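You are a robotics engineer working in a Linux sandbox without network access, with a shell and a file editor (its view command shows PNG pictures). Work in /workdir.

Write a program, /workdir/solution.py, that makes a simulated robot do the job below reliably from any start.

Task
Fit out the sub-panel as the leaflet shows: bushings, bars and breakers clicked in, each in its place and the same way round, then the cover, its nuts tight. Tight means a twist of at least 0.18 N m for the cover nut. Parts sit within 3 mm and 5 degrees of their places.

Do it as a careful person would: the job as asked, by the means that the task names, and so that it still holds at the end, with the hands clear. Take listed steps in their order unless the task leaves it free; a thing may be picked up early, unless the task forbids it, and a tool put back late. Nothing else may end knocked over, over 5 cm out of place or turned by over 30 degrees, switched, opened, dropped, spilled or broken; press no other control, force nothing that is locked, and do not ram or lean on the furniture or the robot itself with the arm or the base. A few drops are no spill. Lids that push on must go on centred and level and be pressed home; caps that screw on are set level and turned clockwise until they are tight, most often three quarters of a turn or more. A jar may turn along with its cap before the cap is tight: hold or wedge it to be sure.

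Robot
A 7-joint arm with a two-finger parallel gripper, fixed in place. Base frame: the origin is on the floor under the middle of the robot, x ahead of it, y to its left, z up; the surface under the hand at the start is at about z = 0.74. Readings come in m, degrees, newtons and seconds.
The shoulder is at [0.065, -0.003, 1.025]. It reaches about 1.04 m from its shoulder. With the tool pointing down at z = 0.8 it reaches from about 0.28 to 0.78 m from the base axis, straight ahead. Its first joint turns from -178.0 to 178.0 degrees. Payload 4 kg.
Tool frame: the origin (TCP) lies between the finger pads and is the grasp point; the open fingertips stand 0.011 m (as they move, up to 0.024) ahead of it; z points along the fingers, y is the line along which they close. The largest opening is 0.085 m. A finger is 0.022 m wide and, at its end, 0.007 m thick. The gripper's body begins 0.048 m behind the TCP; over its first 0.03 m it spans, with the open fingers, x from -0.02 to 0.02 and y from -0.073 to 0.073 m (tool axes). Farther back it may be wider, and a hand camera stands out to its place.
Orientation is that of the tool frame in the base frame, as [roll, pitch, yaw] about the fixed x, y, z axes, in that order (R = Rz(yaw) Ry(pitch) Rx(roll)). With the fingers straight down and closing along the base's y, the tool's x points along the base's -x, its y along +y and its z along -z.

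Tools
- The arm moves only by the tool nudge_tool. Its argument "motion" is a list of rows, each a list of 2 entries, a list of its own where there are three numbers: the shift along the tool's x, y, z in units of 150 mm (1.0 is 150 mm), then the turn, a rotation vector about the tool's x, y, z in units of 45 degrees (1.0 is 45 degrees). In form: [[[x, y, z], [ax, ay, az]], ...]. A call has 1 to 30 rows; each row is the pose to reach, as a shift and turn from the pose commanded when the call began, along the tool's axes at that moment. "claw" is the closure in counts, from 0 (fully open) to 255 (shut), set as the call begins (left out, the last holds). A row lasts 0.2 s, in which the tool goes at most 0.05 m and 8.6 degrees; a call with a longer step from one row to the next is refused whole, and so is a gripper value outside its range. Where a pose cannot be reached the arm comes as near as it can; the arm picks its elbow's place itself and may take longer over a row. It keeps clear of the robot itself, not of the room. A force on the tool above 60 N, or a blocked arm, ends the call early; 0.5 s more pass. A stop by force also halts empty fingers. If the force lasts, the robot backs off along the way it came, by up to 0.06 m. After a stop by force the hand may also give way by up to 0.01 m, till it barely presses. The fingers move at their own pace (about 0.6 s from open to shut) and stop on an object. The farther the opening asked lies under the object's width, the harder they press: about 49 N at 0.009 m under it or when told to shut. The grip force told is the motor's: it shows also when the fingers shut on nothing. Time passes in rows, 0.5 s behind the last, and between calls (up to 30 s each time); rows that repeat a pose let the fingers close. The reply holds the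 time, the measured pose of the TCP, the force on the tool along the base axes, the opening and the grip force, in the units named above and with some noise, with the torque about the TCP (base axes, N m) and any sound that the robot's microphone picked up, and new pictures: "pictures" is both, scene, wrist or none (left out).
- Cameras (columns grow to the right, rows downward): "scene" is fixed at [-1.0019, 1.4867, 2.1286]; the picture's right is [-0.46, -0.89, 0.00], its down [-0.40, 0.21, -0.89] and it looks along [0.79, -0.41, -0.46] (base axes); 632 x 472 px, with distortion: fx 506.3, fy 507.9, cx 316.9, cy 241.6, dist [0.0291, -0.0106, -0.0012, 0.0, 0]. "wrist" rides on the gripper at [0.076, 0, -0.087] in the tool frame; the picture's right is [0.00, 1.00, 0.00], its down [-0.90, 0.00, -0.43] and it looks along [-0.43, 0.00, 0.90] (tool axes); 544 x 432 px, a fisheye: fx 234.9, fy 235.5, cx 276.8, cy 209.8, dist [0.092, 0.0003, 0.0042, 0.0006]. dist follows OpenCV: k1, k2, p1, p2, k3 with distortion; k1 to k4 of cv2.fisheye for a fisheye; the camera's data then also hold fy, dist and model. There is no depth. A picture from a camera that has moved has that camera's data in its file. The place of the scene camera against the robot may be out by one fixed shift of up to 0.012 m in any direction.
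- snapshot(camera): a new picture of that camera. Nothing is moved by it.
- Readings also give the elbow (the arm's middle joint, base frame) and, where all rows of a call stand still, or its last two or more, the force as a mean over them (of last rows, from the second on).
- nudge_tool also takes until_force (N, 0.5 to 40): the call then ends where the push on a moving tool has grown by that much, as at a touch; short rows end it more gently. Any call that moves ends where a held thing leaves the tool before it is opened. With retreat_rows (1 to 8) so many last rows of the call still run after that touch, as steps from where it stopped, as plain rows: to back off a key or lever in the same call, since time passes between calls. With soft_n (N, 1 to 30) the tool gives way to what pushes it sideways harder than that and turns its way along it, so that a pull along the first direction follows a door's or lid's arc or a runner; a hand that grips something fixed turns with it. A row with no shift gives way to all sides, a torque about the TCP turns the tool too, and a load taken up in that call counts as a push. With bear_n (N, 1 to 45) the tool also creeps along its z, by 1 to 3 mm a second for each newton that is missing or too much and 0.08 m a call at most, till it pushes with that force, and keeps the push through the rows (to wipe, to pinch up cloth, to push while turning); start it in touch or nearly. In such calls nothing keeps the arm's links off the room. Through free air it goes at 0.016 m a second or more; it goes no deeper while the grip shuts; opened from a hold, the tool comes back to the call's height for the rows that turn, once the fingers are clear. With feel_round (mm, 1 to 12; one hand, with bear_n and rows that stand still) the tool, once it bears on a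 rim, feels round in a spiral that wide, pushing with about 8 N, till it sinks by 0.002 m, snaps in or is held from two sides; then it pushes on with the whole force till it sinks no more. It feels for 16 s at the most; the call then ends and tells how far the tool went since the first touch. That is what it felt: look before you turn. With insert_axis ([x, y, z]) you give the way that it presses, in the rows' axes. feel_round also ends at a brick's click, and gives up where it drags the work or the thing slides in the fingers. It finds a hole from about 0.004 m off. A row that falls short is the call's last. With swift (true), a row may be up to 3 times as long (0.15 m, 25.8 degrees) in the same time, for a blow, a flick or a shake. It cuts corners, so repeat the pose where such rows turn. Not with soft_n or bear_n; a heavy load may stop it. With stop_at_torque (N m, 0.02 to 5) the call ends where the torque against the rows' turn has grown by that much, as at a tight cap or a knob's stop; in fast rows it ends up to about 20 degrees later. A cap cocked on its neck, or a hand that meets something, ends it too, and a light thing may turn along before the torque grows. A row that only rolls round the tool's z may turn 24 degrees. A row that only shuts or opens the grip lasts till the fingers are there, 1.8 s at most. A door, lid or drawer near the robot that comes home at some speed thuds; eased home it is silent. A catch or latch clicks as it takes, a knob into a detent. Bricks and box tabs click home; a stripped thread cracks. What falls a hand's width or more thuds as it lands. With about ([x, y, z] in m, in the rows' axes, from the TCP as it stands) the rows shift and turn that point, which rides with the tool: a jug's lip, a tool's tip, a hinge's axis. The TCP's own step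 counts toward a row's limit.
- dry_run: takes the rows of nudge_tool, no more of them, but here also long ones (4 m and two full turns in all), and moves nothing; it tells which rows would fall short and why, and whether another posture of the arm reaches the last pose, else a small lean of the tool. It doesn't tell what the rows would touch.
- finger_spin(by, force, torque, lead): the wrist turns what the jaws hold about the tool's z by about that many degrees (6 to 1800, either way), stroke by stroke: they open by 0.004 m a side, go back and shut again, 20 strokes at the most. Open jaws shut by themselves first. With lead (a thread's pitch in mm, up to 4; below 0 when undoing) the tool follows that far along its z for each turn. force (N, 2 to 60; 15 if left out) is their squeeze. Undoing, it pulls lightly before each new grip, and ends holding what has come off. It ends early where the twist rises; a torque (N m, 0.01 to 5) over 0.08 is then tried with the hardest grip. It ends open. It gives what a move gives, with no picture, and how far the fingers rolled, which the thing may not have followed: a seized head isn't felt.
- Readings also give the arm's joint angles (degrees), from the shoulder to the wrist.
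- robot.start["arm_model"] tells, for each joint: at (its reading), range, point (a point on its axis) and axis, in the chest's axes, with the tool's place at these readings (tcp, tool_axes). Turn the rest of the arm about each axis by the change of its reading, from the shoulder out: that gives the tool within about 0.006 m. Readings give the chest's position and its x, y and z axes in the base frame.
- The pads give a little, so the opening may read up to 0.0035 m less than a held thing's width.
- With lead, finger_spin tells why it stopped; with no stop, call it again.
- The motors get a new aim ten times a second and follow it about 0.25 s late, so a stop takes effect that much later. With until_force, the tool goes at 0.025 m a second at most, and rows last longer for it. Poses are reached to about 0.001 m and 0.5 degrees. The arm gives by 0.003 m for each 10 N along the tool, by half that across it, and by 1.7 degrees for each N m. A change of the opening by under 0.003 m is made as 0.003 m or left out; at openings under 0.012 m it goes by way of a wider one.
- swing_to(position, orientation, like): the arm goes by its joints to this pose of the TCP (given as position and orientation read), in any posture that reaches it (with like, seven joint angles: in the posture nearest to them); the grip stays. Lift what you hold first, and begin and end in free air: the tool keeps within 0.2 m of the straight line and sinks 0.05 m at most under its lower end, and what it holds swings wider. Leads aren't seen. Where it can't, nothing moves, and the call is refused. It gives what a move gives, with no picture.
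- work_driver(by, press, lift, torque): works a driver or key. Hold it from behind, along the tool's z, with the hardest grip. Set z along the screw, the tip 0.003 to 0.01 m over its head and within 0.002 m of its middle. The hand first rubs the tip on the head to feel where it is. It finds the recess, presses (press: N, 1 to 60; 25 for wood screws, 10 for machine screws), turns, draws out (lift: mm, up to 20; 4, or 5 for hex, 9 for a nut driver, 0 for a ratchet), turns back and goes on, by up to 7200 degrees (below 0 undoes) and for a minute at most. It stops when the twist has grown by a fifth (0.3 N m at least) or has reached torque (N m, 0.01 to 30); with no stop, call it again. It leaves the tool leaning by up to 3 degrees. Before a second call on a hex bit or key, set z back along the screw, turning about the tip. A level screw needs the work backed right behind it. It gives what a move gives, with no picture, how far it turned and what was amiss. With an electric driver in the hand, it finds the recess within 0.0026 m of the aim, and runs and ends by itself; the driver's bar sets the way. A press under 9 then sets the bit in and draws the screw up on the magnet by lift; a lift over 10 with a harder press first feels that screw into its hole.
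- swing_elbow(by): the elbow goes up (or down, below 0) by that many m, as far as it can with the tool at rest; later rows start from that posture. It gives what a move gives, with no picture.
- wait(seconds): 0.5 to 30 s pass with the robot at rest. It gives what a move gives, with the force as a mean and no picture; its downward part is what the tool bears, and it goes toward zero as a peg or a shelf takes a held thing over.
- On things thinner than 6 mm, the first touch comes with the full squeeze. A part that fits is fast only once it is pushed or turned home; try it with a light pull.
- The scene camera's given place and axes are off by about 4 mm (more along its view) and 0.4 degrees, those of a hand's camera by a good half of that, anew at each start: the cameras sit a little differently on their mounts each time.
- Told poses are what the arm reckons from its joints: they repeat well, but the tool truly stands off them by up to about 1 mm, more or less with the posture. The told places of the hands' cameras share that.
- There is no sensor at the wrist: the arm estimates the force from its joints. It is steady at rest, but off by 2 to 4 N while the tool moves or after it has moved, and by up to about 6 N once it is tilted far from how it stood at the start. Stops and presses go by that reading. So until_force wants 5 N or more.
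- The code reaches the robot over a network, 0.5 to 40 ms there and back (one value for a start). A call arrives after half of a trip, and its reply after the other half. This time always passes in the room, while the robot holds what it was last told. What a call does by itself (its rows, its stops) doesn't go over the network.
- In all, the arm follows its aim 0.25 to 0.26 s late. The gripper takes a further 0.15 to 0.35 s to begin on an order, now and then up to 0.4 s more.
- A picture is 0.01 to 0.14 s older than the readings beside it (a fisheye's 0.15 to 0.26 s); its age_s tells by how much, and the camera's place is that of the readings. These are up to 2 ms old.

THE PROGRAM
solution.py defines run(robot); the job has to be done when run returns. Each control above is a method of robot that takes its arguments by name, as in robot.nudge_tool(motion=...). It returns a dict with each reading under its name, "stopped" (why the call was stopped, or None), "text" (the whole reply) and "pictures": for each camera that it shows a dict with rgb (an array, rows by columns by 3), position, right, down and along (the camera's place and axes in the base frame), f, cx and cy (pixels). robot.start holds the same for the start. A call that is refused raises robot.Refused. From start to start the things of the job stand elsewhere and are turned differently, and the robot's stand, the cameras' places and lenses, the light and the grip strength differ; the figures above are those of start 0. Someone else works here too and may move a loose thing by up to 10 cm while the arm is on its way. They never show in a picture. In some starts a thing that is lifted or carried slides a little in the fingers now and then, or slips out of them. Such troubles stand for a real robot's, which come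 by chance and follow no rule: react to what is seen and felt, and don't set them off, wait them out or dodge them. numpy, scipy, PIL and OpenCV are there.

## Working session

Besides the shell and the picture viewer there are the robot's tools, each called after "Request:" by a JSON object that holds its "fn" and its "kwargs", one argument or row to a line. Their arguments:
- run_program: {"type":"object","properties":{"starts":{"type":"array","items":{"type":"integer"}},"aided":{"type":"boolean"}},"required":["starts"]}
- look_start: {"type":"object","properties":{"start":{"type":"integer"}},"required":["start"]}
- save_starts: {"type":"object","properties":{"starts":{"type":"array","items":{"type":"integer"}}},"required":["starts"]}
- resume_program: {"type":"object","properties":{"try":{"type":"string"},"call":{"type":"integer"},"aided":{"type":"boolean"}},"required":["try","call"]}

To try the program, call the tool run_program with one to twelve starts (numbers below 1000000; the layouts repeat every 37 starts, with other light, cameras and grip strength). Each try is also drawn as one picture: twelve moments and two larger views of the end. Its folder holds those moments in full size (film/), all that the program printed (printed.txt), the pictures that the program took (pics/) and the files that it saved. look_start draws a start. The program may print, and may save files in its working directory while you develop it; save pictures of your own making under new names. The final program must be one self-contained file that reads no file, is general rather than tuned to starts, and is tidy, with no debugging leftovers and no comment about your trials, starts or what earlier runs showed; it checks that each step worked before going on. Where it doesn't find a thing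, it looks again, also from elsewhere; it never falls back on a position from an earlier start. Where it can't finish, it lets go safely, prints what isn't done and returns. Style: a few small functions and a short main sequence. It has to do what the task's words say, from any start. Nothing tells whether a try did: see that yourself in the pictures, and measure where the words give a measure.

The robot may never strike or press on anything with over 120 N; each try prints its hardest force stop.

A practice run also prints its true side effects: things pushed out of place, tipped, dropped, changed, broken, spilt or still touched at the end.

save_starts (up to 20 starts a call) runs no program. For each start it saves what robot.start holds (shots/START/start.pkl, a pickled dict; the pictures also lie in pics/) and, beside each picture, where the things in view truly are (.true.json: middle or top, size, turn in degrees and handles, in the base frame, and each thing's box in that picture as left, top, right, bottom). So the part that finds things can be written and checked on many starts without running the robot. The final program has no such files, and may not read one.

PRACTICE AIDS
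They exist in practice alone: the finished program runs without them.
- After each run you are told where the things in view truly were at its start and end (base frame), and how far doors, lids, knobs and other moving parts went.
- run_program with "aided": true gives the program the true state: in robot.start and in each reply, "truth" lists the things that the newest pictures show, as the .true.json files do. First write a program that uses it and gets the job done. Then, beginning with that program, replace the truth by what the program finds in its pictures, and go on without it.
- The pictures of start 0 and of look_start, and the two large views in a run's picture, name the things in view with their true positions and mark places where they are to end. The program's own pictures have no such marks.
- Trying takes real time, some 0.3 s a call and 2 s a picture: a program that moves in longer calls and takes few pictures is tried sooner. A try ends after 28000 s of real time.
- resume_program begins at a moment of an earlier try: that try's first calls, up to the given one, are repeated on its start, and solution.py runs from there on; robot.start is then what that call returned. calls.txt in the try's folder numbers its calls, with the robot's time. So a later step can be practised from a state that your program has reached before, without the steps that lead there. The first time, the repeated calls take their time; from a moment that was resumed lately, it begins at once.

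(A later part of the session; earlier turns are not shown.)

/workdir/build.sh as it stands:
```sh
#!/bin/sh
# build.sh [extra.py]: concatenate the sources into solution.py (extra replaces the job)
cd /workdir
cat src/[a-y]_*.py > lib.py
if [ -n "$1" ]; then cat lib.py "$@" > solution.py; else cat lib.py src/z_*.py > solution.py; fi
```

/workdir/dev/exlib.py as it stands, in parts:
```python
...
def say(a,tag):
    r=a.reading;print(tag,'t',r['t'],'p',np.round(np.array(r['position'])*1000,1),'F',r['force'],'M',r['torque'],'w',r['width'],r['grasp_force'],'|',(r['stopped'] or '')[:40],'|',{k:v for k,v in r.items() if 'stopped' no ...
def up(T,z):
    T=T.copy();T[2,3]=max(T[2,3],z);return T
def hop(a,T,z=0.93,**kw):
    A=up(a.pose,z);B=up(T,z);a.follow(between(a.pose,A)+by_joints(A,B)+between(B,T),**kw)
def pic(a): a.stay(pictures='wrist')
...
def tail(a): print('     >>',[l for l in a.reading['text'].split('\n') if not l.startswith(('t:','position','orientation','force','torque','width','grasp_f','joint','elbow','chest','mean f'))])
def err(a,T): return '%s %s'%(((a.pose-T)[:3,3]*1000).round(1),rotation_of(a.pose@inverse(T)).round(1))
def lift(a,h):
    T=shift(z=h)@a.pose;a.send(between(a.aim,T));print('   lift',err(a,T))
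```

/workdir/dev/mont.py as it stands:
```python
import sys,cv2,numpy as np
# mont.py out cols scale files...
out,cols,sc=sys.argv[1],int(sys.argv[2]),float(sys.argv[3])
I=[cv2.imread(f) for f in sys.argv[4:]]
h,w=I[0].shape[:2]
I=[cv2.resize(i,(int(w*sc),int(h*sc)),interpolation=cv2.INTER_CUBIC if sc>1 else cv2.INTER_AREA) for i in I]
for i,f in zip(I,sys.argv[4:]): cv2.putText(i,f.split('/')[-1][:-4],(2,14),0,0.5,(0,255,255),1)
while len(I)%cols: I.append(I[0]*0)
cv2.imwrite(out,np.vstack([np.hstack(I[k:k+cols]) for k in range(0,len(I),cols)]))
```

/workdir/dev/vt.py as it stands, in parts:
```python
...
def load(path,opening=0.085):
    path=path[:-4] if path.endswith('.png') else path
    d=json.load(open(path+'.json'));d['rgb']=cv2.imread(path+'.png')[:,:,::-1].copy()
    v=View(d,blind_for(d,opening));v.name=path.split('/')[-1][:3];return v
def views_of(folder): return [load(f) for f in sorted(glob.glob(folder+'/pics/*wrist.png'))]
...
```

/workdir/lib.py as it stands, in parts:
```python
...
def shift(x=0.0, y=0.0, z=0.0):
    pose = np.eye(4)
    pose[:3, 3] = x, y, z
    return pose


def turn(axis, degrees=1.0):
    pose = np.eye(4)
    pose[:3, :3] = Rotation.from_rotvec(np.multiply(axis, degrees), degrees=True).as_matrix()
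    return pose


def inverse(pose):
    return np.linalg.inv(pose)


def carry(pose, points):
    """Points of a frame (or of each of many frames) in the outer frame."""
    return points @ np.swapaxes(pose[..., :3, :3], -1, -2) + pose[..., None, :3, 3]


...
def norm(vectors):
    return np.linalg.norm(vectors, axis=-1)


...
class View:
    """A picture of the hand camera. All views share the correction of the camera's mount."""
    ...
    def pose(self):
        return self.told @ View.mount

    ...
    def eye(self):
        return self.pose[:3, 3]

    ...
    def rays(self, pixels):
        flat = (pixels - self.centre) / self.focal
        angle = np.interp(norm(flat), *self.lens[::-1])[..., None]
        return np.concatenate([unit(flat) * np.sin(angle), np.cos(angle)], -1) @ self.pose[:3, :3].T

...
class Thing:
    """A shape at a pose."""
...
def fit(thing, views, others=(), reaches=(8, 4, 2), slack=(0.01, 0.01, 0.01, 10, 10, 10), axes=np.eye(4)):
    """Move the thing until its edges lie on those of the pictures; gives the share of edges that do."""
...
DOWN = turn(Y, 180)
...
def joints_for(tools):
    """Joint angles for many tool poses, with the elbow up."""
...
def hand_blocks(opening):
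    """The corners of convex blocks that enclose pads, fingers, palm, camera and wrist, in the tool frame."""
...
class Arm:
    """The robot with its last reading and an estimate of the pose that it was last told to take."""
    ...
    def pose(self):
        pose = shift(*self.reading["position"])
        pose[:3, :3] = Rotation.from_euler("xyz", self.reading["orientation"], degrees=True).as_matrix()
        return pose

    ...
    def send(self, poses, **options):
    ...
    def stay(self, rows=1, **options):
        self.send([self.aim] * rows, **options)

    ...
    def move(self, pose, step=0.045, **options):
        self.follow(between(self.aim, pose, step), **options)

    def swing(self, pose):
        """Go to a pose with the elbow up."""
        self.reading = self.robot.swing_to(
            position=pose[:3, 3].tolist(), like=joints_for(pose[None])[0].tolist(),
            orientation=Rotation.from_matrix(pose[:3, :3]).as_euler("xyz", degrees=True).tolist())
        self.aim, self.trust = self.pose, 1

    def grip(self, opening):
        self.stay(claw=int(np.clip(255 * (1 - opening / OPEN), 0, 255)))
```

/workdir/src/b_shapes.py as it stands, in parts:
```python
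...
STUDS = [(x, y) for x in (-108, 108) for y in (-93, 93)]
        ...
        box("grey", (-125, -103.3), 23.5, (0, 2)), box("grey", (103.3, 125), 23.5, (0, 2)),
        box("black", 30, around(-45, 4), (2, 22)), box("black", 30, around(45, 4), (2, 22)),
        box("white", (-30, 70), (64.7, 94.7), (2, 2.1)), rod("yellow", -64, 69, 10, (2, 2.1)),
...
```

```bash
cd /workdir && cat runs/012_start1/printed.txt | head -c 6500
```

```text
bar [-0.5  0.3 -0.3] [ 0.1  0.2 -0. ]
grip bar t 16.4 p [ 479.8 -303.5  779. ] F [-0.4, 0.1, 1.2] M [0.03, -0.01, -0.12] w 0.0 32.9 |  | {'mean force': [-0.39, 0.11, 1.5]}
lifted t 17.8 p [ 479.7 -303.6  818.4] F [-0.3, 0.1, 0.2] M [-0.02, 0.14, -0.15] w 0.0 32.9 |  | {'mean force': [-0.18, -0.01, 0.21]}
hover [ 1.  -0.9 12. ] [-0.2 -0.   0.3]
feel t 29.9 p [683.   30.6 794. ] F [-0.2, 0.5, 1.4] M [-0.06, -0.07, 0.01] w 0.0 32.9 | stopped in row 4: it sank and bears agai | {'mean force': [-2.09, 0.36, 9.3], 'the tool went since the first touch': [-0.0017, -0.0029, -0.0054]}
   err [-0.2 -3.9 -8. ] [-0.5  0.  -0.2]
     >> ['the tool went since the first touch: [-0.0017, -0.0029, -0.0054]', 'stopped in row 4: it sank and bears again, or is held from two sides; the commanded pose is now the measured one']
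ease t 32.1 p [683.4  30.4 794. ] F [-1.1, 0.2, 3.1] M [-0.05, -0.11, -0.01] w 0.0 32.6 |  | {'mean force': [-1.17, 0.42, 2.34]}
   err [ 0.2 -4.1 -8. ] [-0.5 -0.1 -0.2]
     >> []
   lift [-0.1  0.2 -0.4] [-0.   0.2 -0.1]
double [0.7 0.  0. ] [ 0.2  0.1 -0.1]
grip double t 43.4 p [ 508.7 -203.4  824.5] F [1.0, 0.7, 1.4] M [-0.11, 0.23, -0.03] w 0.0421 40.7 |  | {'mean force': [0.98, 0.78, 1.17]}
lifted t 44.9 p [ 508.6 -203.8  864.7] F [0.5, -0.6, -2.4] M [0.1, 0.07, -0.1] w 0.0421 41.1 |  | {'mean force': [0.52, -0.68, -2.43]}
hover [-0.6  0.1 11.9] [-0.2 -0.  -0. ]
feel t 67.2 p [594.2 145.4 831.5] F [-1.1, -2.6, 7.5] M [-0.03, -0.19, 0.08] w 0.0421 40.1 |  | {'mean force': [-2.88, -0.11, 6.35], 'the tool went since the first touch': [-0.0006, 0.0006, 0.0]}
   err [-0.4  0.7  1.8] [-0.2 -0.   0.1]
     >> ['the tool went since the first touch: [-0.0006, 0.0006, 0.0]']
ease t 69.4 p [594.1 145.5 831.6] F [1.0, -2.6, 0.8] M [-0.03, -0.32, 0.09] w 0.0421 40.7 |  | {'mean force': [0.84, -2.47, 0.93]}
   err [-0.5  0.8  1.9] [-0.2 -0.   0.1]
     >> []
   lift [-1.6  1.3 -1. ] [ 0.  -0.1  0. ]
light [-0.1  0.5  0.2] [-0.   0.2  0.2]
grip light t 79.4 p [ 508.  -127.1  823.9] F [-0.4, 0.6, 0.3] M [-0.08, -0.01, -0.05] w 0.0421 40.2 |  | {'mean force': [-0.5, 0.65, 0.43]}
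lifted t 80.9 p [ 508.5 -127.   864.2] F [-1.0, -1.0, -1.5] M [0.09, -0.17, -0.03] w 0.0421 40.9 |  | {'mean force': [-0.95, -0.93, -1.4]}
hover [ 1.7 -1.8 12.8] [ 0.1 -0.2 -0.2]
feel t 90.9 p [600.6 107.2 829.8] F [-0.4, 0.1, 0.2] M [-0.09, -0.13, -0.1] w 0.0421 40.1 | stopped in row 4: it sank and bears agai | {'mean force': [-1.21, 0.6, 8.96], 'the tool went since the first touch': [-0.0034, 0.0014, -0.0091], 'heard': 'snap'}
   err [-0.6 -0.5 -0.1] [ 0.6 -0.3 -0.8]
     >> ['the tool went since the first touch: [-0.0034, 0.0014, -0.0091]', 'heard: snap', 'stopped in row 4: it sank and bears again, or is held from two sides; the commanded pose is now the measured one']
ease t 93.1 p [600.6 107.2 829.8] F [-0.3, 0.0, 0.4] M [-0.08, -0.15, -0.09] w 0.0421 40.8 |  | {'mean force': [-0.59, 0.04, 0.9]}
   err [-0.6 -0.5 -0.1] [ 0.6 -0.3 -0.8]
     >> []
   lift [ 0.7 -0.2 -0.8] [-0.1 -0.1 -0. ]
cover [ 0.2  0.3 -0.2] [-0.  -0.1 -0.1]
grip cover t 105.2 p [581.  428.4 786.1] F [-0.4, -0.3, 0.4] M [0.01, -0.17, -0.07] w 0.0101 40.9 |  | {'mean force': [-0.19, 0.21, 0.31]}
lifted t 106.8 p [580.8 428.9 826.1] F [0.7, 0.5, -3.7] M [-0.36, -0.09, -0.08] w 0.0101 40.3 |  | {'mean force': [-0.15, -0.16, -4.35]}
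hover t 112.1 p [563.9  61.3 866.9] F [0.1, -0.4, -4.5] M [0.05, 0.3, -0.03] w 0.0101 40.8 |  | {'mean force': [-0.01, -0.36, -4.36]}
feel t 128.6 p [553.7  61.3 837.1] F [7.0, -6.3, 3.2] M [0.25, 0.23, 0.69] w 0.0101 40.4 |  | {'mean force': [-0.26, -0.09, 3.3], 'the tool went since the first touch': [-0.0104, -0.0002, -0.0012]}
   err [-10.   -0.2  -0.5] [ 0.3 -0.7 -1.7]
     >> ['the tool went since the first touch: [-0.0104, -0.0002, -0.0012]']
   lift [-1.9  3.1  0.8] [ 0.3  0.3 -0.5]
nut [ 0.3 -0.3 -0.9] [ 0.1  0.3 -0.1]
grip nut t 142.9 p [413.7 351.3 774.1] F [-1.0, -0.3, 0.8] M [0.11, -0.15, 0.02] w 0.0261 41.0 |  | {'mean force': [-1.12, -0.18, 0.8]}
lifted t 144.5 p [413.3 351.3 813.7] F [-0.1, -0.3, -0.2] M [-0.06, -0.17, -0.12] w 0.0261 41.0 |  | {'mean force': [-0.16, -0.26, -0.17]}
hover t 149.2 p [497.8 159.3 854.5] F [-0.5, -0.2, 0.5] M [-0.07, -0.07, -0.11] w 0.0261 41.0 |  | {'mean force': [-0.49, -0.13, 0.36]}
feel t 166.5 p [503.7 155.5 846.7] F [5.2, -2.8, 4.5] M [-0.08, 0.12, -0.06] w 0.0257 41.0 |  | {'mean force': [0.1, -0.53, 6.03], 'the tool went since the first touch': [0.006, -0.0038, -0.0043]}
   err [ 6.1 -4.1  7.7] [-0.1  0.1  0.9]
     >> ['the tool went since the first touch: [0.006, -0.0038, -0.0043]']
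ease t 169.4 p [500.  157.8 846.7] F [1.5, -1.4, 0.4] M [0.04, 0.17, -0.11] w 0.0257 40.4 |  | {'mean force': [2.7, -1.55, 2.27]}
   err [ 2.4 -1.8  7.7] [-0.1  0.5  1.1]
spin t 203.9 p [496.8 155.2 856.6] F [0.0, -0.9, 2.0] M [0.04, 0.02, -0.09] w 0.0 30.9 | the grip shut on nothing | {'mean force': [-0.01, -0.82, 2.74], 'fingers rolled': 290.0, 'strokes': 3}
   err [-0.8 -4.4 17.6] [ 0.2  0.  70.8]
     >> ['fingers rolled: 290.0', 'strokes: 3', 'stopped: the grip shut on nothing']
spin t 226.7 p [495.9 154.4 857. ] F [1.1, -1.5, 0.2] M [0.16, 0.1, -0.14] w 0.0 33.5 | the grip shut on nothing | {'mean force': [1.03, -1.05, 1.37], 'fingers rolled': 180.0, 'strokes': 2}
   err [-1.7 -5.2 18. ] [-0.2 -0.2 70.9]
     >> ['fingers rolled: 180.0', 'strokes: 2', 'stopped: the grip shut on nothing']
spin t 229.5 p [495.9 154.4 857.1] F [1.1, -1.7, 0.3] M [0.16, 0.1, -0.15] w 0.0 32.4 | the jaws are shut, and hold nothing | {'mean force': [1.1, -1.55, 0.29], 'fingers rolled': 0.0, 'strokes': 0}
   err [-1.7 -5.2 18.1] [-0.2 -0.2 70.9]
     >> ['fingers rolled: 0.0', 'strokes: 0', 'stopped: the jaws are shut, and hold nothing']
spin t 232.2 p [496.  154.4 857.1] F [1.0, -1.5, 0.2] M [0.14, 0.09, -0.16] w 0.0 32.8 | the jaws are shut, and hold nothing | {'mean force': [1.12, -1.51, 0.32], 'fingers rolled': 0.0, 'strokes': 0}
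   err [-1.6 -5.2 18.1] [-0.2 -0.2 70.9]
     >> ['fingers rolled: 0.0', 'strokes: 0', 'stopped: the jaws are shut, and hold nothing']
   lift [-0.1  0.4  0.1] [-0.  -0.1 -0.1]
```

```bash
cd /workdir && ls runs/012_start1/pics/*wrist.png | wc -l; f=$(ls runs/012_start1/pics/*wrist.png); python dev/mont.py tmp/a.png 4 0.85 $(echo $f | cut -d' ' -f6,7,9,11,13,14,15,16,17,18,19,20)
```

```text
25
```

View /workdir/tmp/a.png

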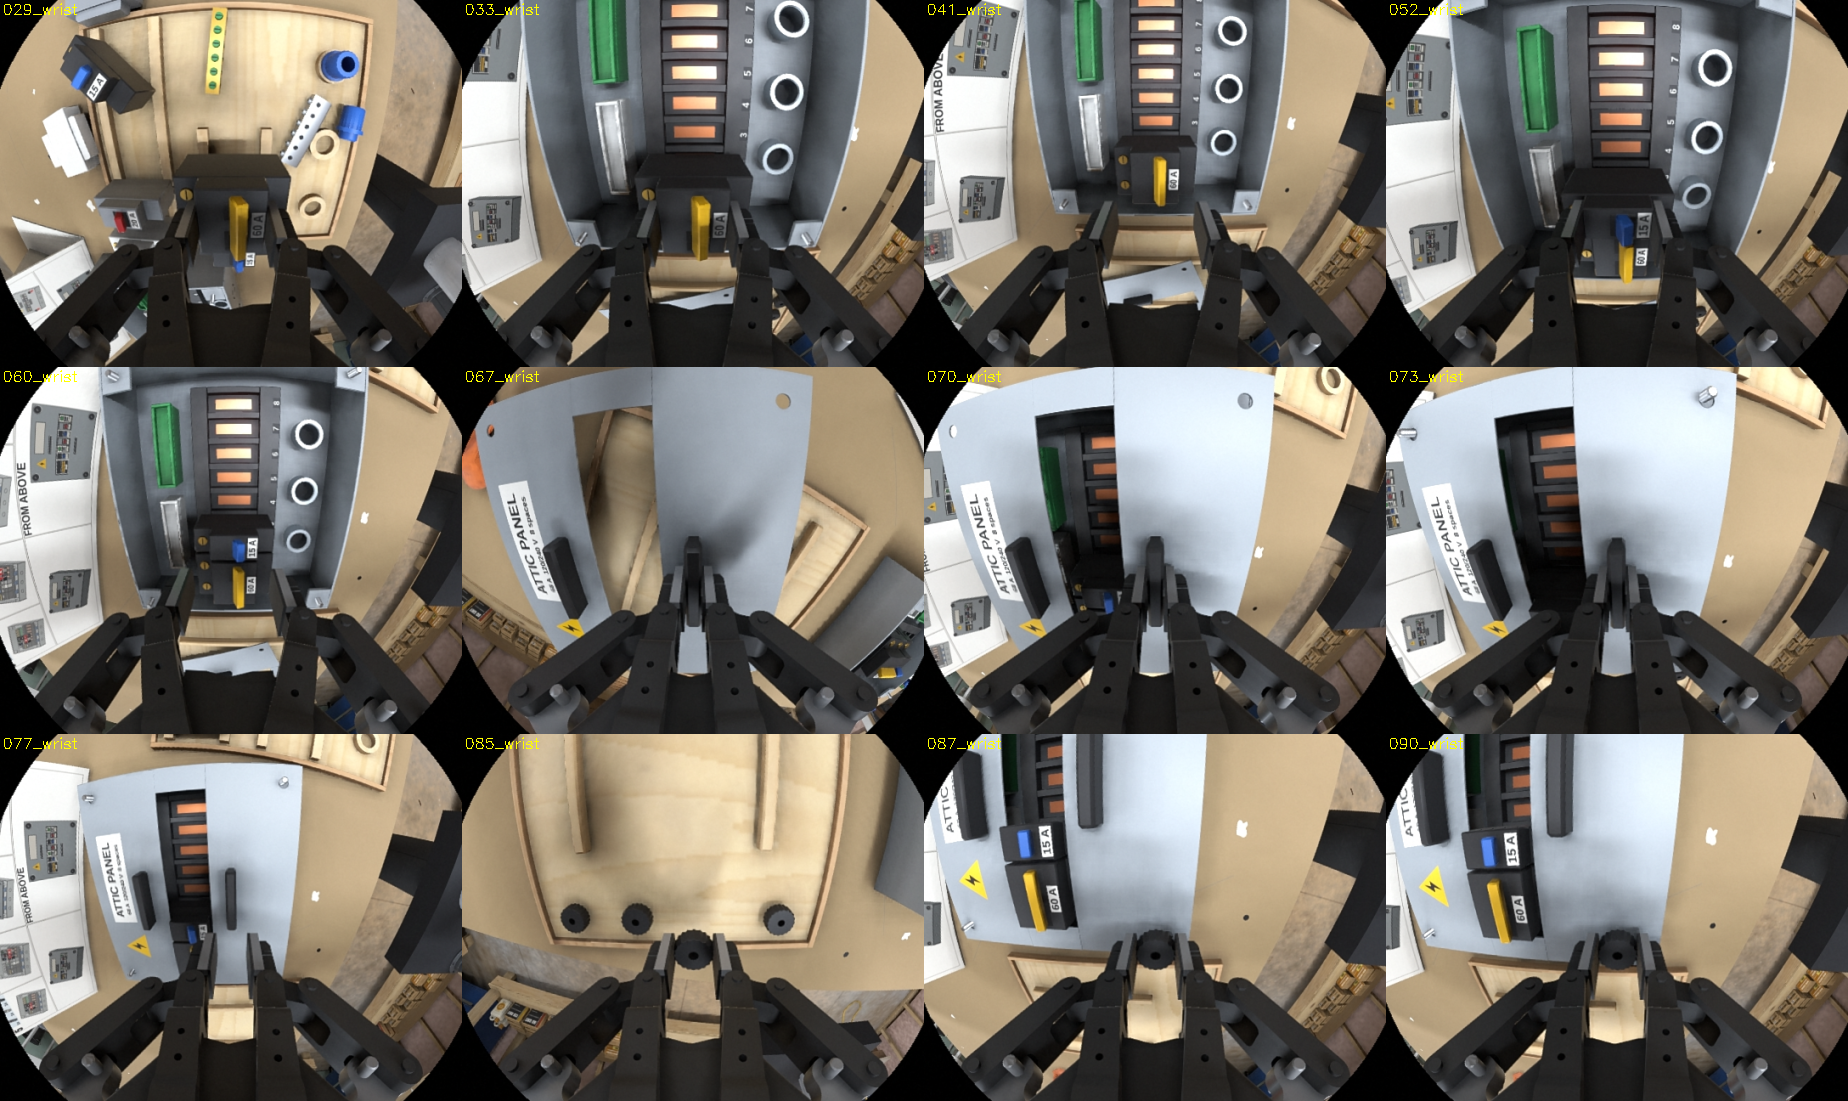

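```bash
cd /workdir
sed -i 's/around(-45, 4), (2, 22)), box("black", 30, around(45, 4)/around(-45, 4.8), (2, 22)), box("black", 30, around(45, 4.8)/' src/b_shapes.py
python - <<'EOF'
import sys;sys.path.insert(0,'dev')
from vt import *
V=views_of('runs/012_start1');View.mount=np.load('tmp/mount6b.npy')
v=[v for v in V if v.name=='085'][0]
for uv in ((575-462,918-734),(637-462,918-734),(778-462,918-734)):
    r=v.rays(np.array(uv)/.85);print(v.eye+r*(.756-v.eye[2])/r[2])
EOF
cat > dev/ex6.py <<'EOF'
def run(robot):
    a=Arm(robot);can=np.load('/workdir/tmp/can6.npy');View.mount=np.load('/workdir/tmp/mount6b.npy')
    a.move(up(a.pose,1.05));a.swing(shift(.45,.15,1.0)@turn(Z,180)@DOWN)
    def look():
        pic(a);return View(a.reading['pictures']['wrist'],[carry(a.pose,b) for b in hand_blocks(a.opening)])
    def take(name,P,G,w,goal):
        Gs=[G,G@turn(Z,180)];G=min(Gs,key=lambda g:abs(joints_for(np.array([P@g,goal@g]))[:,6]).max())
        a.grip(w+.014)
        hop(a,shift(z=.03)@P@G)
        t=Thing(name,P);print(fit(t,[look()],reaches=(12,6,3,2),slack=(.005,.005,1e-5,1e-3,1e-3,2)),(t.pose-P)[:3,3]*1000);P=t.pose
        a.move(P@G,.015);print(name,err(a,P@G))
        held=inverse(P)@a.pose;held[:3,3]-=held[:3,1]*(held[:3,1]@(held-G)[:3,3])
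        a.grip(0);a.move(shift(z=.04)@a.aim);say(a,'lifted')
        return held
    def hover(T):
        hop(a,T)
        for k in range(8):
            if norm((a.pose-T)[:2,3])<.0003: break
            a.move(T@shift(z=.0005*(k%2)))
        print('hover',k,err(a,T))
    goal=can@shift(z=.07)
    held=take('cover',shift(.5567,.4663,.758)@turn(Z,32.4),shift(0,-.045,.0035+.0243)@DOWN,.008,goal)
    hover(shift(z=.02)@goal@held)
    a.stay(12,bear_n=6);say(a,'down');print('   err',err(a,goal@held));tail(a)
    a.stay(6,bear_n=1);a.grip(.02);lift(a,.12)
    t=Thing('cover',goal);print(fit(t,[look()],slack=(.005,.005,1e-5,1e-3,1e-3,2)),(t.pose-goal)[:3,3]*1000)
    def spin(**kw):
        a.reading=robot.finger_spin(**kw);a.aim=a.pose;a.trust=0;say(a,'spin');print('   err',err(a,goal@held))
    for i,(xy,stud) in enumerate(zip(NUTS,STUDS)):
        goal=t.pose@shift(stud[0]/1000,stud[1]/1000,.002)@turn(Z,90)
        held=take('nut',shift(*xy,.746)@turn(Z,10),shift(z=.004+.0239)@DOWN,.025,goal)
        hover(shift(.0015*(i==1),0,.016)@goal@held)
        a.stay(10,bear_n=4);say(a,'down');print('   err',err(a,goal@held))
        if i==2:
            for k in range(9):
                T=a.aim;a.send([T@turn(Z,20*j) for j in range(1,7)],bear_n=4,stop_at_torque=.25);say(a,'turn');print('   err',err(a,goal@held))
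                a.stay(4,bear_n=1)
                if k==8: break
                a.grip(.034);a.send([a.aim@turn(Z,-20*j) for j in range(1,7)]);a.grip(0)
        else:
            a.stay(6,bear_n=1)
            for k in range(3):
                spin(by=720,torque=.3,lead=1)
                if a.reading['stopped']: break
            tail(a)
        pic(a);a.grip(.04);lift(a,.08);pic(a)
EOF
```

```text
[0.39584793 0.45733917 0.756     ]
[0.40697227 0.39856593 0.756     ]
[0.42808065 0.28219418 0.756     ]
```

```bash
cd /workdir && sed -i '1i NUTS=[(.4134,.3518),(.407,.3986),(.428,.2822),(.3958,.4573)]' dev/ex6.py && sed -i "s/'F',r\['force'\]/'F',r.get('mean force',r['force'])/; s/not in('t','position'/not in('mean force','t','position'/" dev/exlib.py && ./build.sh dev/exlib.py dev/ex6.py
```

```text
(no output)
```

Request:
{"fn": "run_program", "kwargs": {
  "starts": [1]
}}

```text
start 1: the program crashed; ended at 231 s after 46 calls; force stops 0; side effects: none; picture: runs/013_start1/film.png
truly, at the start (base frame, m): sub-panel can middle [0.608, 0.07, 0.781], turned -80.0 degrees; panel cover middle [0.557, 0.466, 0.769], turned 32.0 degrees; double breaker middle [0.508, -0.203, 0.787], turned -90.0 degrees; lighting breaker middle [0.617, -0.299, 0.787], turned -137.0 degrees; cover nut middle [0.395, 0.458, 0.753], turned -80.0 degrees; arc fault breaker middle [0.615, -0.121, 0.787], turned -90.0 degrees; outlet breaker middle [0.634, -0.395, 0.756], turned -90.0 degrees; lighting breaker middle [0.508, -0.127, 0.787], turned -90.0 degrees; cable bushing middle [0.412, -0.305, 0.764], turned -90.0 degrees; outlet breaker middle [0.615, -0.173, 0.787], turned -90.0 degrees; arc fault breaker middle [0.71, -0.232, 0.756], turned 0.0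 degrees; ground bar middle [0.48, -0.303, 0.756], turned -90.0 degrees; neutral bar middle [0.436, -0.238, 0.752], turned 67.0 degrees; cable bushing middle [0.529, -0.394, 0.753], turned 129.0 degrees; cable bushing middle [0.388, -0.251, 0.759], turned -8.0 degrees; cover nut middle [0.413, 0.352, 0.753], turned -135.0 degrees
truly, at the end (base frame, m): sub-panel can middle [0.607, 0.07, 0.781], turned -80.0 degrees; panel cover middle [0.608, 0.07, 0.821], turned -80.0 degrees; double breaker middle [0.508, -0.203, 0.787], turned -90.0 degrees; lighting breaker middle [0.617, -0.299, 0.787], turned -137.0 degrees; cover nut middle [0.395, 0.458, 0.753], turned -80.0 degrees; arc fault breaker middle [0.615, -0.121, 0.787], turned -90.0 degrees; outlet breaker middle [0.634, -0.395, 0.756], turned -90.0 degrees; lighting breaker middle [0.508, -0.127, 0.787], turned -90.0 degrees; cable bushing middle [0.412, -0.305, 0.764], turned -90.0 degrees; outlet breaker middle [0.615, -0.173, 0.787], turned -90.0 degrees; arc fault breaker middle [0.71, -0.232, 0.756], turned 0.0 degrees; ground bar middle [0.48, -0.303, 0.756], turned -90.0 degrees; neutral bar middle [0.436, -0.238, 0.752], turned 67.0 degrees; cable bushing middle [0.529, -0.394, 0.753], turned 129.0 degrees; cable bushing middle [0.388, -0.251, 0.759], turned -8.0 degrees; cover nut middle [0.497, 0.16, 0.819], turned -126.0 degrees
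0.0 [0. 0. 0.]
cover [0.5 0.1 0.4] [ 0.1 -0.   0.1]
lifted t 18.4 p [580.5 427.6 824.8] F [-0.8, 0.3, -6.6] M [-0.28, -0.28, 0.07] w 0.0101 40.8 |  | {}
hover 6 [ 0.  -0.1 -0.5] [-0.1 -0.2 -0. ]
down t 30.4 p [563.9  61.6 838.1] F [-0.88, 0.09, -1.55] M [-0.14, 0.07, -0.04] w 0.0101 40.9 |  | {}
   err [ 0.2  0.2 -0.1] [ 0.  -0.2 -0. ]
     >> []
   lift [-0.7 -0.2  0.7] [ 0.  -0.1  0. ]
0.0 [0. 0. 0.]
0.0 [0. 0. 0.]
nut [-0.5  0.1 -1.1] [-0.   0.2 -0. ]
lifted t 43.9 p [414. 352. 814.] F [0.0, -0.5, 0.0] M [-0.06, 0.06, -0.06] w 0.0261 40.5 |  | {}
hover 7 [-0.3 -0.4 -0.5] [-0.  0. -0.]
down t 54.8 p [497.6 159.7 844.7] F [0.66, 0.45, 1.32] M [0.02, -0.11, 0.02] w 0.0257 40.9 |  | {}
   err [ 0.6 -0.   5.9] [ 0.  -0.1 -0. ]
spin t 105.6 p [496.6 159.1 843.8] F [0.11, 0.39, 0.08] M [-0.06, 0.02, -0.11] w 0.0382 0.0 |  | {'fingers rolled': 720.0, 'strokes': 5}
   err [-0.4 -0.6  5. ] [  1.3  -1.  179.9]
spin t 164.6 p [496.5 159.  843.9] F [0.62, 0.63, 0.16] M [-0.14, 0.07, -0.06] w 0.0382 0.1 |  | {'fingers rolled': 720.0, 'strokes': 5}
   err [-0.5 -0.7  5.1] [  1.   -1.1 179.8]
spin t 224.0 p [496.1 159.6 843.4] F [0.77, -1.04, 0.2] M [0.12, 0.01, -0.07] w 0.0382 0.0 |  | {'fingers rolled': 720.0, 'strokes': 5}
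   err [-0.9 -0.1  4.6] [  1.    0.  179.3]
     >> ['fingers rolled: 720.0', 'strokes: 5']
   lift [-0.7 -0.7  0.4] [ 0.1 -0.2 -0. ]
Traceback (most recent call last):
  File "solution.py", line 621, in run
    held=take('nut',shift(*xy,.746)@turn(Z,10),shift(z=.004+.0239)@DOWN,.025,goal)
  File "solution.py", line 599, in take
    hop(a,shift(z=.03)@P@G)
    ~~~^^^^^^^^^^^^^^^^^^^^
  File "solution.py", line 582, in hop
    A=up(a.pose,z);B=up(T,z);a.follow(between(a.pose,A)+by_joints(A,B)+between(B,T),**kw)
                             ~~~~~~~~^^^^^^^^^^^^^^^^^^^^^^^^^^^^^^^^^^^^^^^^^^^^^^^^^^^^
  File "solution.py", line 561, in follow
    raise Trouble(f"the arm fell short ({self.reading['stopped']})")
<run_path>.Trouble: the arm fell short (None)
```

```bash
cd /workdir && cat runs/013_start1/printed.txt | head -c 5500
```

```text
0.0 [0. 0. 0.]
cover [0.5 0.1 0.4] [ 0.1 -0.   0.1]
lifted t 18.4 p [580.5 427.6 824.8] F [-0.8, 0.3, -6.6] M [-0.28, -0.28, 0.07] w 0.0101 40.8 |  | {}
hover 6 [ 0.  -0.1 -0.5] [-0.1 -0.2 -0. ]
down t 30.4 p [563.9  61.6 838.1] F [-0.88, 0.09, -1.55] M [-0.14, 0.07, -0.04] w 0.0101 40.9 |  | {}
   err [ 0.2  0.2 -0.1] [ 0.  -0.2 -0. ]
     >> []
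   lift [-0.7 -0.2  0.7] [ 0.  -0.1  0. ]
0.0 [0. 0. 0.]
0.0 [0. 0. 0.]
nut [-0.5  0.1 -1.1] [-0.   0.2 -0. ]
lifted t 43.9 p [414. 352. 814.] F [0.0, -0.5, 0.0] M [-0.06, 0.06, -0.06] w 0.0261 40.5 |  | {}
hover 7 [-0.3 -0.4 -0.5] [-0.  0. -0.]
down t 54.8 p [497.6 159.7 844.7] F [0.66, 0.45, 1.32] M [0.02, -0.11, 0.02] w 0.0257 40.9 |  | {}
   err [ 0.6 -0.   5.9] [ 0.  -0.1 -0. ]
spin t 105.6 p [496.6 159.1 843.8] F [0.11, 0.39, 0.08] M [-0.06, 0.02, -0.11] w 0.0382 0.0 |  | {'fingers rolled': 720.0, 'strokes': 5}
   err [-0.4 -0.6  5. ] [  1.3  -1.  179.9]
spin t 164.6 p [496.5 159.  843.9] F [0.62, 0.63, 0.16] M [-0.14, 0.07, -0.06] w 0.0382 0.1 |  | {'fingers rolled': 720.0, 'strokes': 5}
   err [-0.5 -0.7  5.1] [  1.   -1.1 179.8]
spin t 224.0 p [496.1 159.6 843.4] F [0.77, -1.04, 0.2] M [0.12, 0.01, -0.07] w 0.0382 0.0 |  | {'fingers rolled': 720.0, 'strokes': 5}
   err [-0.9 -0.1  4.6] [  1.    0.  179.3]
     >> ['fingers rolled: 720.0', 'strokes: 5']
   lift [-0.7 -0.7  0.4] [ 0.1 -0.2 -0. ]
Traceback (most recent call last):
  File "solution.py", line 621, in run
    held=take('nut',shift(*xy,.746)@turn(Z,10),shift(z=.004+.0239)@DOWN,.025,goal)
  File "solution.py", line 599, in take
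    hop(a,shift(z=.03)@P@G)
    ~~~^^^^^^^^^^^^^^^^^^^^
  File "solution.py", line 582, in hop
    A=up(a.pose,z);B=up(T,z);a.follow(between(a.pose,A)+by_joints(A,B)+between(B,T),**kw)
                             ~~~~~~~~^^^^^^^^^^^^^^^^^^^^^^^^^^^^^^^^^^^^^^^^^^^^^^^^^^^^
  File "solution.py", line 561, in follow
    raise Trouble(f"the arm fell short ({self.reading['stopped']})")
<run_path>.Trouble: the arm fell short (None)
```

```bash
cd /workdir && python - <<'EOF'
s=open('dev/ex6.py').read()
s=s.replace("for b in hand_blocks(a.opening)]","for b in hand_blocks(a.opening)[:-2]]")
a=s.index("        if i==2:");b=s.index("        pic(a);a.grip(.04)")
s=s[:a]+'''        if i<2:
            a.stay(4,bear_n=1)
            for k in range(22):
                T=a.aim;a.send([T@turn(Z,20*j) for j in range(1,7)],stop_at_torque=.25,**(dict(bear_n=3) if i else {}));r=a.reading
                print('  turn',k,err(a,goal@held),r['force'],r['torque'],r['width'],(r['stopped'] or '')[:70],r.get('heard',''))
                if r['stopped']: 
                    a.stay(3);say(a,'still');
                    for _ in range(3):
                        a.send([a.aim@turn(Z,2*j) for j in range(1,4)]);a.stay(3);say(a,'more');print(err(a,goal@held))
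                    break
                if i: a.stay(4,bear_n=1)
                a.grip(.034);a.send([a.aim@turn(Z,-20*j) for j in range(1,7)]);a.grip(0)
        else:
            a.stay(6,bear_n=1)
            for k in range(3):
                spin(by=1440,torque=.3,lead=1.25,force=30)
                if a.reading['stopped']: break
            tail(a);print(a.reading['joint angles'])
'''+s[b:]+'''        a.swing(shift(.45,.15,1.0)@turn(Z,180)@DOWN)
'''
s=s.replace("goal=t.pose@shift(stud[0]/1000,stud[1]/1000,.002)@turn(Z,90)","goal=t.pose@shift(stud[0]/1000,stud[1]/1000,.002)@turn(Z,150)")
open('dev/ex6.py','w').write(s)
EOF
./build.sh dev/exlib.py dev/ex6.py
```

```text
(no output)
```

Request:
{"fn": "run_program", "kwargs": {
  "starts": [1]
}}

```text
start 1: the program ran to its end; ended at 564 s after 223 calls; force stops 0; side effects: none; picture: runs/014_start1/film.png
truly, at the start (base frame, m): sub-panel can middle [0.608, 0.07, 0.781], turned -80.0 degrees; panel cover middle [0.557, 0.466, 0.769], turned 32.0 degrees; double breaker middle [0.508, -0.203, 0.787], turned -90.0 degrees; lighting breaker middle [0.617, -0.299, 0.787], turned -137.0 degrees; cover nut middle [0.395, 0.458, 0.753], turned -80.0 degrees; arc fault breaker middle [0.615, -0.121, 0.787], turned -90.0 degrees; outlet breaker middle [0.634, -0.395, 0.756], turned -90.0 degrees; lighting breaker middle [0.508, -0.127, 0.787], turned -90.0 degrees; cable bushing middle [0.412, -0.305, 0.764], turned -90.0 degrees; outlet breaker middle [0.615, -0.173, 0.787], turned -90.0 degrees; arc fault breaker middle [0.71, -0.232, 0.756], turned 0.0 degrees; ground bar middle [0.48, -0.303, 0.756], turned -90.0 degrees; neutral bar middle [0.436, -0.238, 0.752], turned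 67.0 degrees; cable bushing middle [0.529, -0.394, 0.753], turned 129.0 degrees; cable bushing middle [0.388, -0.251, 0.759], turned -8.0 degrees; cover nut middle [0.413, 0.352, 0.753], turned -135.0 degrees
truly, at the end (base frame, m): sub-panel can middle [0.609, 0.07, 0.781], turned -80.0 degrees; panel cover middle [0.609, 0.07, 0.821], turned -81.0 degrees; double breaker middle [0.508, -0.203, 0.787], turned -90.0 degrees; lighting breaker middle [0.617, -0.299, 0.787], turned -137.0 degrees; cover nut middle [0.72, -0.02, 0.824], turned -167.0 degrees; arc fault breaker middle [0.615, -0.121, 0.787], turned -90.0 degrees; outlet breaker middle [0.634, -0.395, 0.756], turned -90.0 degrees; lighting breaker middle [0.508, -0.127, 0.787], turned -90.0 degrees; cable bushing middle [0.412, -0.305, 0.764], turned -90.0 degrees; outlet breaker middle [0.615, -0.173, 0.787], turned -90.0 degrees; arc fault breaker middle [0.71, -0.232, 0.756], turned 0.0 degrees; ground bar middle [0.48, -0.303, 0.756], turned -90.0 degrees; neutral bar middle [0.436, -0.238, 0.752], turned 67.0 degrees; cable bushing middle [0.529, -0.394, 0.753], turned 129.0 degrees; cable bushing middle [0.388, -0.251, 0.759], turned -8.0 degrees; cover nut middle [0.499, 0.16, 0.822], turned -13.0 degrees
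.0261  
  turn 14 [0.4 0.9 8.6] [   0.2    0.  -120. ] [-3.8, 1.7, 2.3] [-0.15, 0.18, -0.02] 0.0261  
  turn 15 [ 2.1 -0.5 11.8] [ 0.  -0.2 -6.3] [-1.3, -0.5, 1.0] [0.06, -0.09, 0.0] 0.0 stopped in row 1: the held thing left the tool; the commanded pose is  
still t 316.7 p [683.1 191.9 851.6] F [-1.26, -0.7, 0.87] M [0.05, -0.09, 0.01] w 0.0 33.1 |  | {}
more t 318.9 p [683.4 192.4 851.5] F [-0.46, -0.52, 1.14] M [0.01, -0.13, 0.08] w 0.0 33.1 |  | {}
[ 2.3  0.2 11.7] [  0.1  -0.2 -12.3]
more t 321.2 p [683.5 192.3 851.5] F [0.35, 0.4, 1.42] M [-0.07, 0.03, -0.04] w 0.0 32.7 |  | {}
[ 2.4  0.1 11.7] [  0.1  -0.2 -18.3]
more t 323.5 p [683.5 192.1 851.5] F [-0.18, 0.29, 0.87] M [-0.06, 0.16, -0.15] w 0.0 33.4 |  | {}
[ 2.4 -0.1 11.7] [  0.2  -0.1 -24.2]
   lift [-0.8  0.1 -0.2] [ 0.1 -0.1 -0. ]
0.46475454516593434 [-9.71035008e-01 -1.96934108e+00 -6.85294471e-05]
nut [ 0.3 -0.6 -0.7] [0.1 0.1 0.2]
lifted t 337.0 p [427.3 280.5 814.4] F [0.1, -0.2, 1.1] M [0.13, -0.06, -0.09] w 0.0261 41.0 |  | {}
hover 0 [-0.2 -0.   0.1] [-0.2 -0.   0. ]
down t 342.9 p [535.6 -52.4 850.7] F [-0.04, -0.14, 2.79] M [0.0, -0.17, 0.0] w 0.0261 40.8 |  | {}
   err [ 0.2  0.3 11.5] [-0.1 -0.1  0. ]
spin t 411.0 p [536.1 -52.3 850.8] F [0.21, -0.05, 1.84] M [0.01, -0.04, -0.04] w 0.0386 0.1 |  | {'fingers rolled': 1000.0, 'strokes': 6}
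   err [ 0.7  0.4 11.6] [-0.2 -0.4 79.9]
spin t 452.9 p [536.  -54.5 854.3] F [1.46, 0.97, 1.67] M [-0.05, 0.17, -0.05] w 0.0 32.4 | the grip shut on nothing | {'fingers rolled': 218.0, 'strokes': 3}
   err [ 0.6 -1.8 15.1] [  0.2   0.7 -82.7]
     >> ['fingers rolled: 218.0', 'strokes: 3', 'stopped: the grip shut on nothing']
[-4.7, 35.2, 3.7, 95.4, -3.7, 50.0, -2.4]
   lift [-0.4  0.5  0. ] [-0.  -0.1 -0. ]
0.4018977986509915 [ 2.27263853e-01  5.56011858e-01 -3.53410130e-05]
nut [0.3 0.1 0.3] [0.2 0.1 0. ]
lifted t 466.1 p [396.  458.5 815.2] F [-0.1, 0.8, 0.9] M [-0.22, 0.06, -0.02] w 0.0261 40.4 |  | {}
hover 7 [-0.5  0.2 -0.4] [ 0.1  0.2 -0.1]
down t 479.0 p [719.3 -19.7 850. ] F [0.26, 1.15, 2.75] M [0.02, -0.06, -0.02] w 0.0261 40.6 |  | {}
   err [0.7 0.6 9.8] [ 0.1  0.1 -0.1]
spin t 556.6 p [719.6 -20.4 855.6] F [0.46, 0.59, -0.24] M [-0.15, 0.13, 0.04] w 0.0 33.1 | the grip shut on nothing | {'fingers rolled': 843.0, 'strokes': 6}
   err [ 1.  -0.1 15.4] [ -0.3  -0.2 -84.9]
     >> ['fingers rolled: 843.0', 'strokes: 6', 'stopped: the grip shut on nothing']
[-1.0, 58.0, 2.4, 47.1, -2.0, 75.0, -12.0]
   lift [0.  0.2 0.3] [ 0.  -0.   0.1]
```

```bash
cd /workdir && cat runs/014_start1/printed.txt | head -c 7500
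```

```text
0.5966571651857184 [ 0.36572609 -0.67792049  0.0035006 ]
cover [-0.5  0.2  0.1] [0.1 0.2 0.2]
lifted t 18.4 p [580.  427.2 824.5] F [-1.3, -0.3, -5.2] M [-0.2, -0.27, -0.07] w 0.0101 40.8 |  | {}
hover 6 [ 0.2 -0.2 -1. ] [ 0.  -0.1  0.1]
down t 30.3 p [563.5  62.5 838.2] F [-1.19, 0.28, -2.0] M [-0.11, 0.08, -0.07] w 0.0101 40.9 |  | {}
   err [-0.   0.3  0.3] [-0.  -0.3  0.1]
     >> []
   lift [-0.4  0.   0.5] [ 0.  -0.2 -0. ]
0.5919279065317637 [ 0.29423169 -0.0352538   0.00069691]
0.44040650629761796 [ 3.91909799e-01 -6.22947923e-01 -6.75163143e-05]
nut [ 0.4  0.1 -0.2] [-0.1  0.2 -0.2]
lifted t 43.6 p [414.3 351.4 813.9] F [0.0, -0.6, 0.3] M [-0.1, 0.02, -0.01] w 0.0257 40.6 |  | {}
hover 0 [-0.  -0.3  0.1] [-0.  -0.1 -0.1]
down t 49.3 p [498.2 161.  849.1] F [-0.34, 1.27, 2.67] M [0.17, -0.03, 0.0] w 0.0257 40.9 |  | {}
   err [0.2 0.7 9.4] [ 0.2 -0.1 -0.1]
  turn 0 [ 0.6  0.7 10.9] [ 1.000e-01 -4.000e-01 -1.203e+02] [-1.1, -2.3, 3.1] [0.1, -0.17, -0.09] 0.0257  
  turn 1 [-0.3 -0.2 10.3] [   0.4   -0.3 -120.4] [-2.3, -2.9, 0.7] [0.07, -0.24, -0.02] 0.0261  
  turn 2 [-0.4  0.  10.2] [   0.2   -0.2 -120.1] [-2.6, 0.0, -0.1] [0.08, -0.15, -0.18] 0.0261  
  turn 3 [-0.  -0.5 10.7] [ 4.000e-01  1.000e-01 -1.204e+02] [-1.8, -1.1, 0.5] [0.21, 0.06, -0.09] 0.0261  
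  turn 4 [-0.3  0.1 10.2] [ 1.000e-01 -1.000e-01 -1.203e+02] [-3.7, -0.7, -0.2] [0.24, -0.1, 0.0] 0.0261  
  turn 5 [-0.1 -0.4 10.4] [   0.5   -0.  -120.6] [-2.7, -1.5, 0.7] [0.06, 0.12, -0.11] 0.0261  
  turn 6 [-0.5  0.2 10.4] [   0.2   -0.2 -120.2] [-3.5, 0.1, -0.5] [0.19, -0.01, -0.03] 0.0261  
  turn 7 [-0.4  0.  10.3] [   0.3   -0.3 -120.7] [-2.1, -3.2, -0.3] [0.16, -0.15, -0.08] 0.0261  
  turn 8 [ 0.2 -0.2 10.5] [   0.2   -0.3 -120.3] [-1.9, -3.4, 0.5] [0.15, -0.16, 0.0] 0.0261  
  turn 9 [ 0.3 -0.4 10.3] [   0.2   -0.2 -120. ] [-0.5, -2.1, 0.4] [0.26, -0.12, -0.21] 0.0261  
  turn 10 [ 0.2 -0.3 10.7] [ 3.000e-01 -1.000e-01 -1.202e+02] [-1.3, -2.1, 1.7] [0.02, 0.05, 0.07] 0.0261  
  turn 11 [ 1.   0.2 13.7] [  0.3  -0.  -64.3] [-0.2, 0.9, 0.9] [-0.19, -0.06, -0.07] 0.0 stopped in row 5: the held thing left the tool; the commanded pose is  
still t 125.6 p [498.9 160.1 853.4] F [-0.13, 1.19, -0.02] M [-0.12, -0.06, -0.06] w 0.0 33.0 |  | {}
more t 127.8 p [499.3 159.8 853.4] F [1.26, -0.42, -0.58] M [0.08, 0.08, -0.17] w 0.0 32.8 |  | {}
[ 1.3 -0.5 13.7] [  0.4  -0.1 -70.3]
more t 130.1 p [498.8 160.1 853.3] F [0.14, -0.24, 0.68] M [0.03, 0.0, -0.04] w 0.0 33.1 |  | {}
[ 0.8 -0.2 13.6] [  0.5  -0.  -76.2]
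more t 132.4 p [499.2 159.4 853.3] F [-0.28, 0.4, 1.62] M [-0.02, -0.13, -0.09] w 0.0 32.8 |  | {}
[ 1.2 -0.9 13.6] [  0.6  -0.2 -82.1]
   lift [0.3 0.6 0.5] [-0.  -0.1 -0. ]
0.43080515684979 [-4.06629161e-01 -2.45564079e-01 -2.30102535e-05]
nut [ 0.1 -0.1 -0.1] [-0.2 -0.1  0. ]
lifted t 145.9 p [406.5 397.3 813.9] F [-0.4, 0.8, 0.2] M [-0.11, -0.09, -0.02] w 0.0261 41.2 |  | {}
hover 1 [ 0.1 -0.1  0.1] [ 0.1  0.2 -0.1]
down t 152.6 p [683.2 192.3 850.7] F [-1.49, -0.68, 2.6] M [0.12, -0.08, -0.11] w 0.0261 40.4 |  | {}
   err [ 2.1  0.1 10.9] [ 0.   0.1 -0.1]
  turn 0 [ 1.3 -0.5  6.1] [ 3.000e-01 -1.000e-01 -1.198e+02] [-2.4, -2.4, 2.5] [0.04, -0.08, -0.03] 0.0261  
  turn 1 [0.3 0.3 6.5] [ 3.0e-01 -1.0e-01 -1.2e+02] [-2.6, -0.4, 3.3] [-0.01, 0.2, -0.22] 0.0261  
  turn 2 [0.4 0.5 7. ] [   0.2    0.2 -120.2] [-2.7, 1.0, 3.8] [-0.1, 0.11, -0.01] 0.0261  
  turn 3 [ 0.4 -0.   7.5] [ 1.0e-01  1.0e-01 -1.2e+02] [-3.0, -0.5, 2.0] [0.14, -0.03, -0.12] 0.0261  
  turn 4 [0.5 0.2 7.2] [ 3.000e-01 -1.000e-01 -1.201e+02] [-2.9, 0.0, 2.2] [-0.11, 0.14, -0.03] 0.0261  
  turn 5 [0.2 0.7 7.1] [ 1.000e-01  1.000e-01 -1.199e+02] [-4.8, -0.3, 3.6] [-0.03, 0.19, 0.06] 0.0261  
  turn 6 [0.1 0.8 7.8] [ 1.000e-01  3.000e-01 -1.199e+02] [-4.4, -0.6, 2.5] [0.01, -0.16, -0.03] 0.0261  
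  turn 7 [0.4 0.7 8.1] [   0.3    0.4 -119.9] [-4.9, -0.3, 2.7] [0.18, -0.1, -0.1] 0.0261  
  turn 8 [0.2 0.8 8.3] [   0.3    0.2 -119.9] [-3.0, 0.1, 1.7] [-0.05, 0.21, 0.08] 0.0261  
  turn 9 [0.6 0.4 7.3] [   0.4    0.3 -120.1] [-3.7, 0.8, 3.5] [-0.14, -0.02, 0.04] 0.0261  
  turn 10 [0.3 1.  7.6] [   0.3    0.2 -119.8] [-3.7, 1.1, 3.1] [-0.11, 0.19, 0.03] 0.0261  
  turn 11 [0.5 0.7 8. ] [   0.3    0.2 -119.8] [-2.6, 0.7, 1.2] [0.01, -0.01, -0.17] 0.0261  
  turn 12 [0.6 0.4 8.5] [   0.4    0.3 -119.8] [-3.6, 0.0, 2.4] [0.06, -0.04, -0.08] 0.0261  
  turn 13 [0.7 0.6 8. ] [   0.3    0.3 -119.6] [-3.9, -1.2, 3.2] [0.2, -0.09, -0.02] 0.0261  
  turn 14 [0.4 0.9 8.6] [   0.2    0.  -120. ] [-3.8, 1.7, 2.3] [-0.15, 0.18, -0.02] 0.0261  
  turn 15 [ 2.1 -0.5 11.8] [ 0.  -0.2 -6.3] [-1.3, -0.5, 1.0] [0.06, -0.09, 0.0] 0.0 stopped in row 1: the held thing left the tool; the commanded pose is  
still t 316.7 p [683.1 191.9 851.6] F [-1.26, -0.7, 0.87] M [0.05, -0.09, 0.01] w 0.0 33.1 |  | {}
more t 318.9 p [683.4 192.4 851.5] F [-0.46, -0.52, 1.14] M [0.01, -0.13, 0.08] w 0.0 33.1 |  | {}
[ 2.3  0.2 11.7] [  0.1  -0.2 -12.3]
more t 321.2 p [683.5 192.3 851.5] F [0.35, 0.4, 1.42] M [-0.07, 0.03, -0.04] w 0.0 32.7 |  | {}
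[ 2.4  0.1 11.7] [  0.1  -0.2 -18.3]
more t 323.5 p [683.5 192.1 851.5] F [-0.18, 0.29, 0.87] M [-0.06, 0.16, -0.15] w 0.0 33.4 |  | {}
[ 2.4 -0.1 11.7] [  0.2  -0.1 -24.2]
   lift [-0.8  0.1 -0.2] [ 0.1 -0.1 -0. ]
0.46475454516593434 [-9.71035008e-01 -1.96934108e+00 -6.85294471e-05]
nut [ 0.3 -0.6 -0.7] [0.1 0.1 0.2]
lifted t 337.0 p [427.3 280.5 814.4] F [0.1, -0.2, 1.1] M [0.13, -0.06, -0.09] w 0.0261 41.0 |  | {}
hover 0 [-0.2 -0.   0.1] [-0.2 -0.   0. ]
down t 342.9 p [535.6 -52.4 850.7] F [-0.04, -0.14, 2.79] M [0.0, -0.17, 0.0] w 0.0261 40.8 |  | {}
   err [ 0.2  0.3 11.5] [-0.1 -0.1  0. ]
spin t 411.0 p [536.1 -52.3 850.8] F [0.21, -0.05, 1.84] M [0.01, -0.04, -0.04] w 0.0386 0.1 |  | {'fingers rolled': 1000.0, 'strokes': 6}
   err [ 0.7  0.4 11.6] [-0.2 -0.4 79.9]
spin t 452.9 p [536.  -54.5 854.3] F [1.46, 0.97, 1.67] M [-0.05, 0.17, -0.05] w 0.0 32.4 | the grip shut on nothing | {'fingers rolled': 218.0, 'strokes': 3}
   err [ 0.6 -1.8 15.1] [  0.2   0.7 -82.7]
     >> ['fingers rolled: 218.0', 'strokes: 3', 'stopped: the grip shut on nothing']
[-4.7, 35.2, 3.7, 95.4, -3.7, 50.0, -2.4]
   lift [-0.4  0.5  0. ] [-0.  -0.1 -0. ]
0.4018977986509915 [ 2.27263853e-01  5.56011858e-01 -3.53410130e-05]
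nut [0.3 0.1 0.3] [0.2 0.1 0. ]
lifted t 466.1 p [396.  458.5 815.2] F [-0.1, 0.8, 0.9] M [-0.22, 0.06, -0.02] w 0.0261 40.4 |  | {}
hover 7 [-0.5  0.2 -0.4] [ 0.1  0.2 -0.1]
down t 479.0 p [719.3 -19.7 850. ] F [0.26, 1.15, 2.75] M [0.02, -0.06, -0.02] w 0.0261 40.6 |  | {}
   err [0.7 0.6 9.8] [ 0.1  0.1 -0.1]
spin t 556.6 p [719.6 -20.4 855.6] F [0.46, 0.59, -0.24] M [-0.15, 0.13, 0.04] w 0.0 33.1 | the grip shut on nothing | {'fingers rolled': 843.0, 'strokes': 6}
   err [ 1.  -0.1 15.4] [ -0.3  -0.2 -84.9]
     >> ['fingers rolled: 843.0', 'strokes: 6', 'stopped: the grip shut on nothing']
[-1.0, 58.0, 2.4, 47.1, -2.0, 75.0, -12.0]
   lift [0.  0.2 0.3] [ 0.  -0.   0.1]
```

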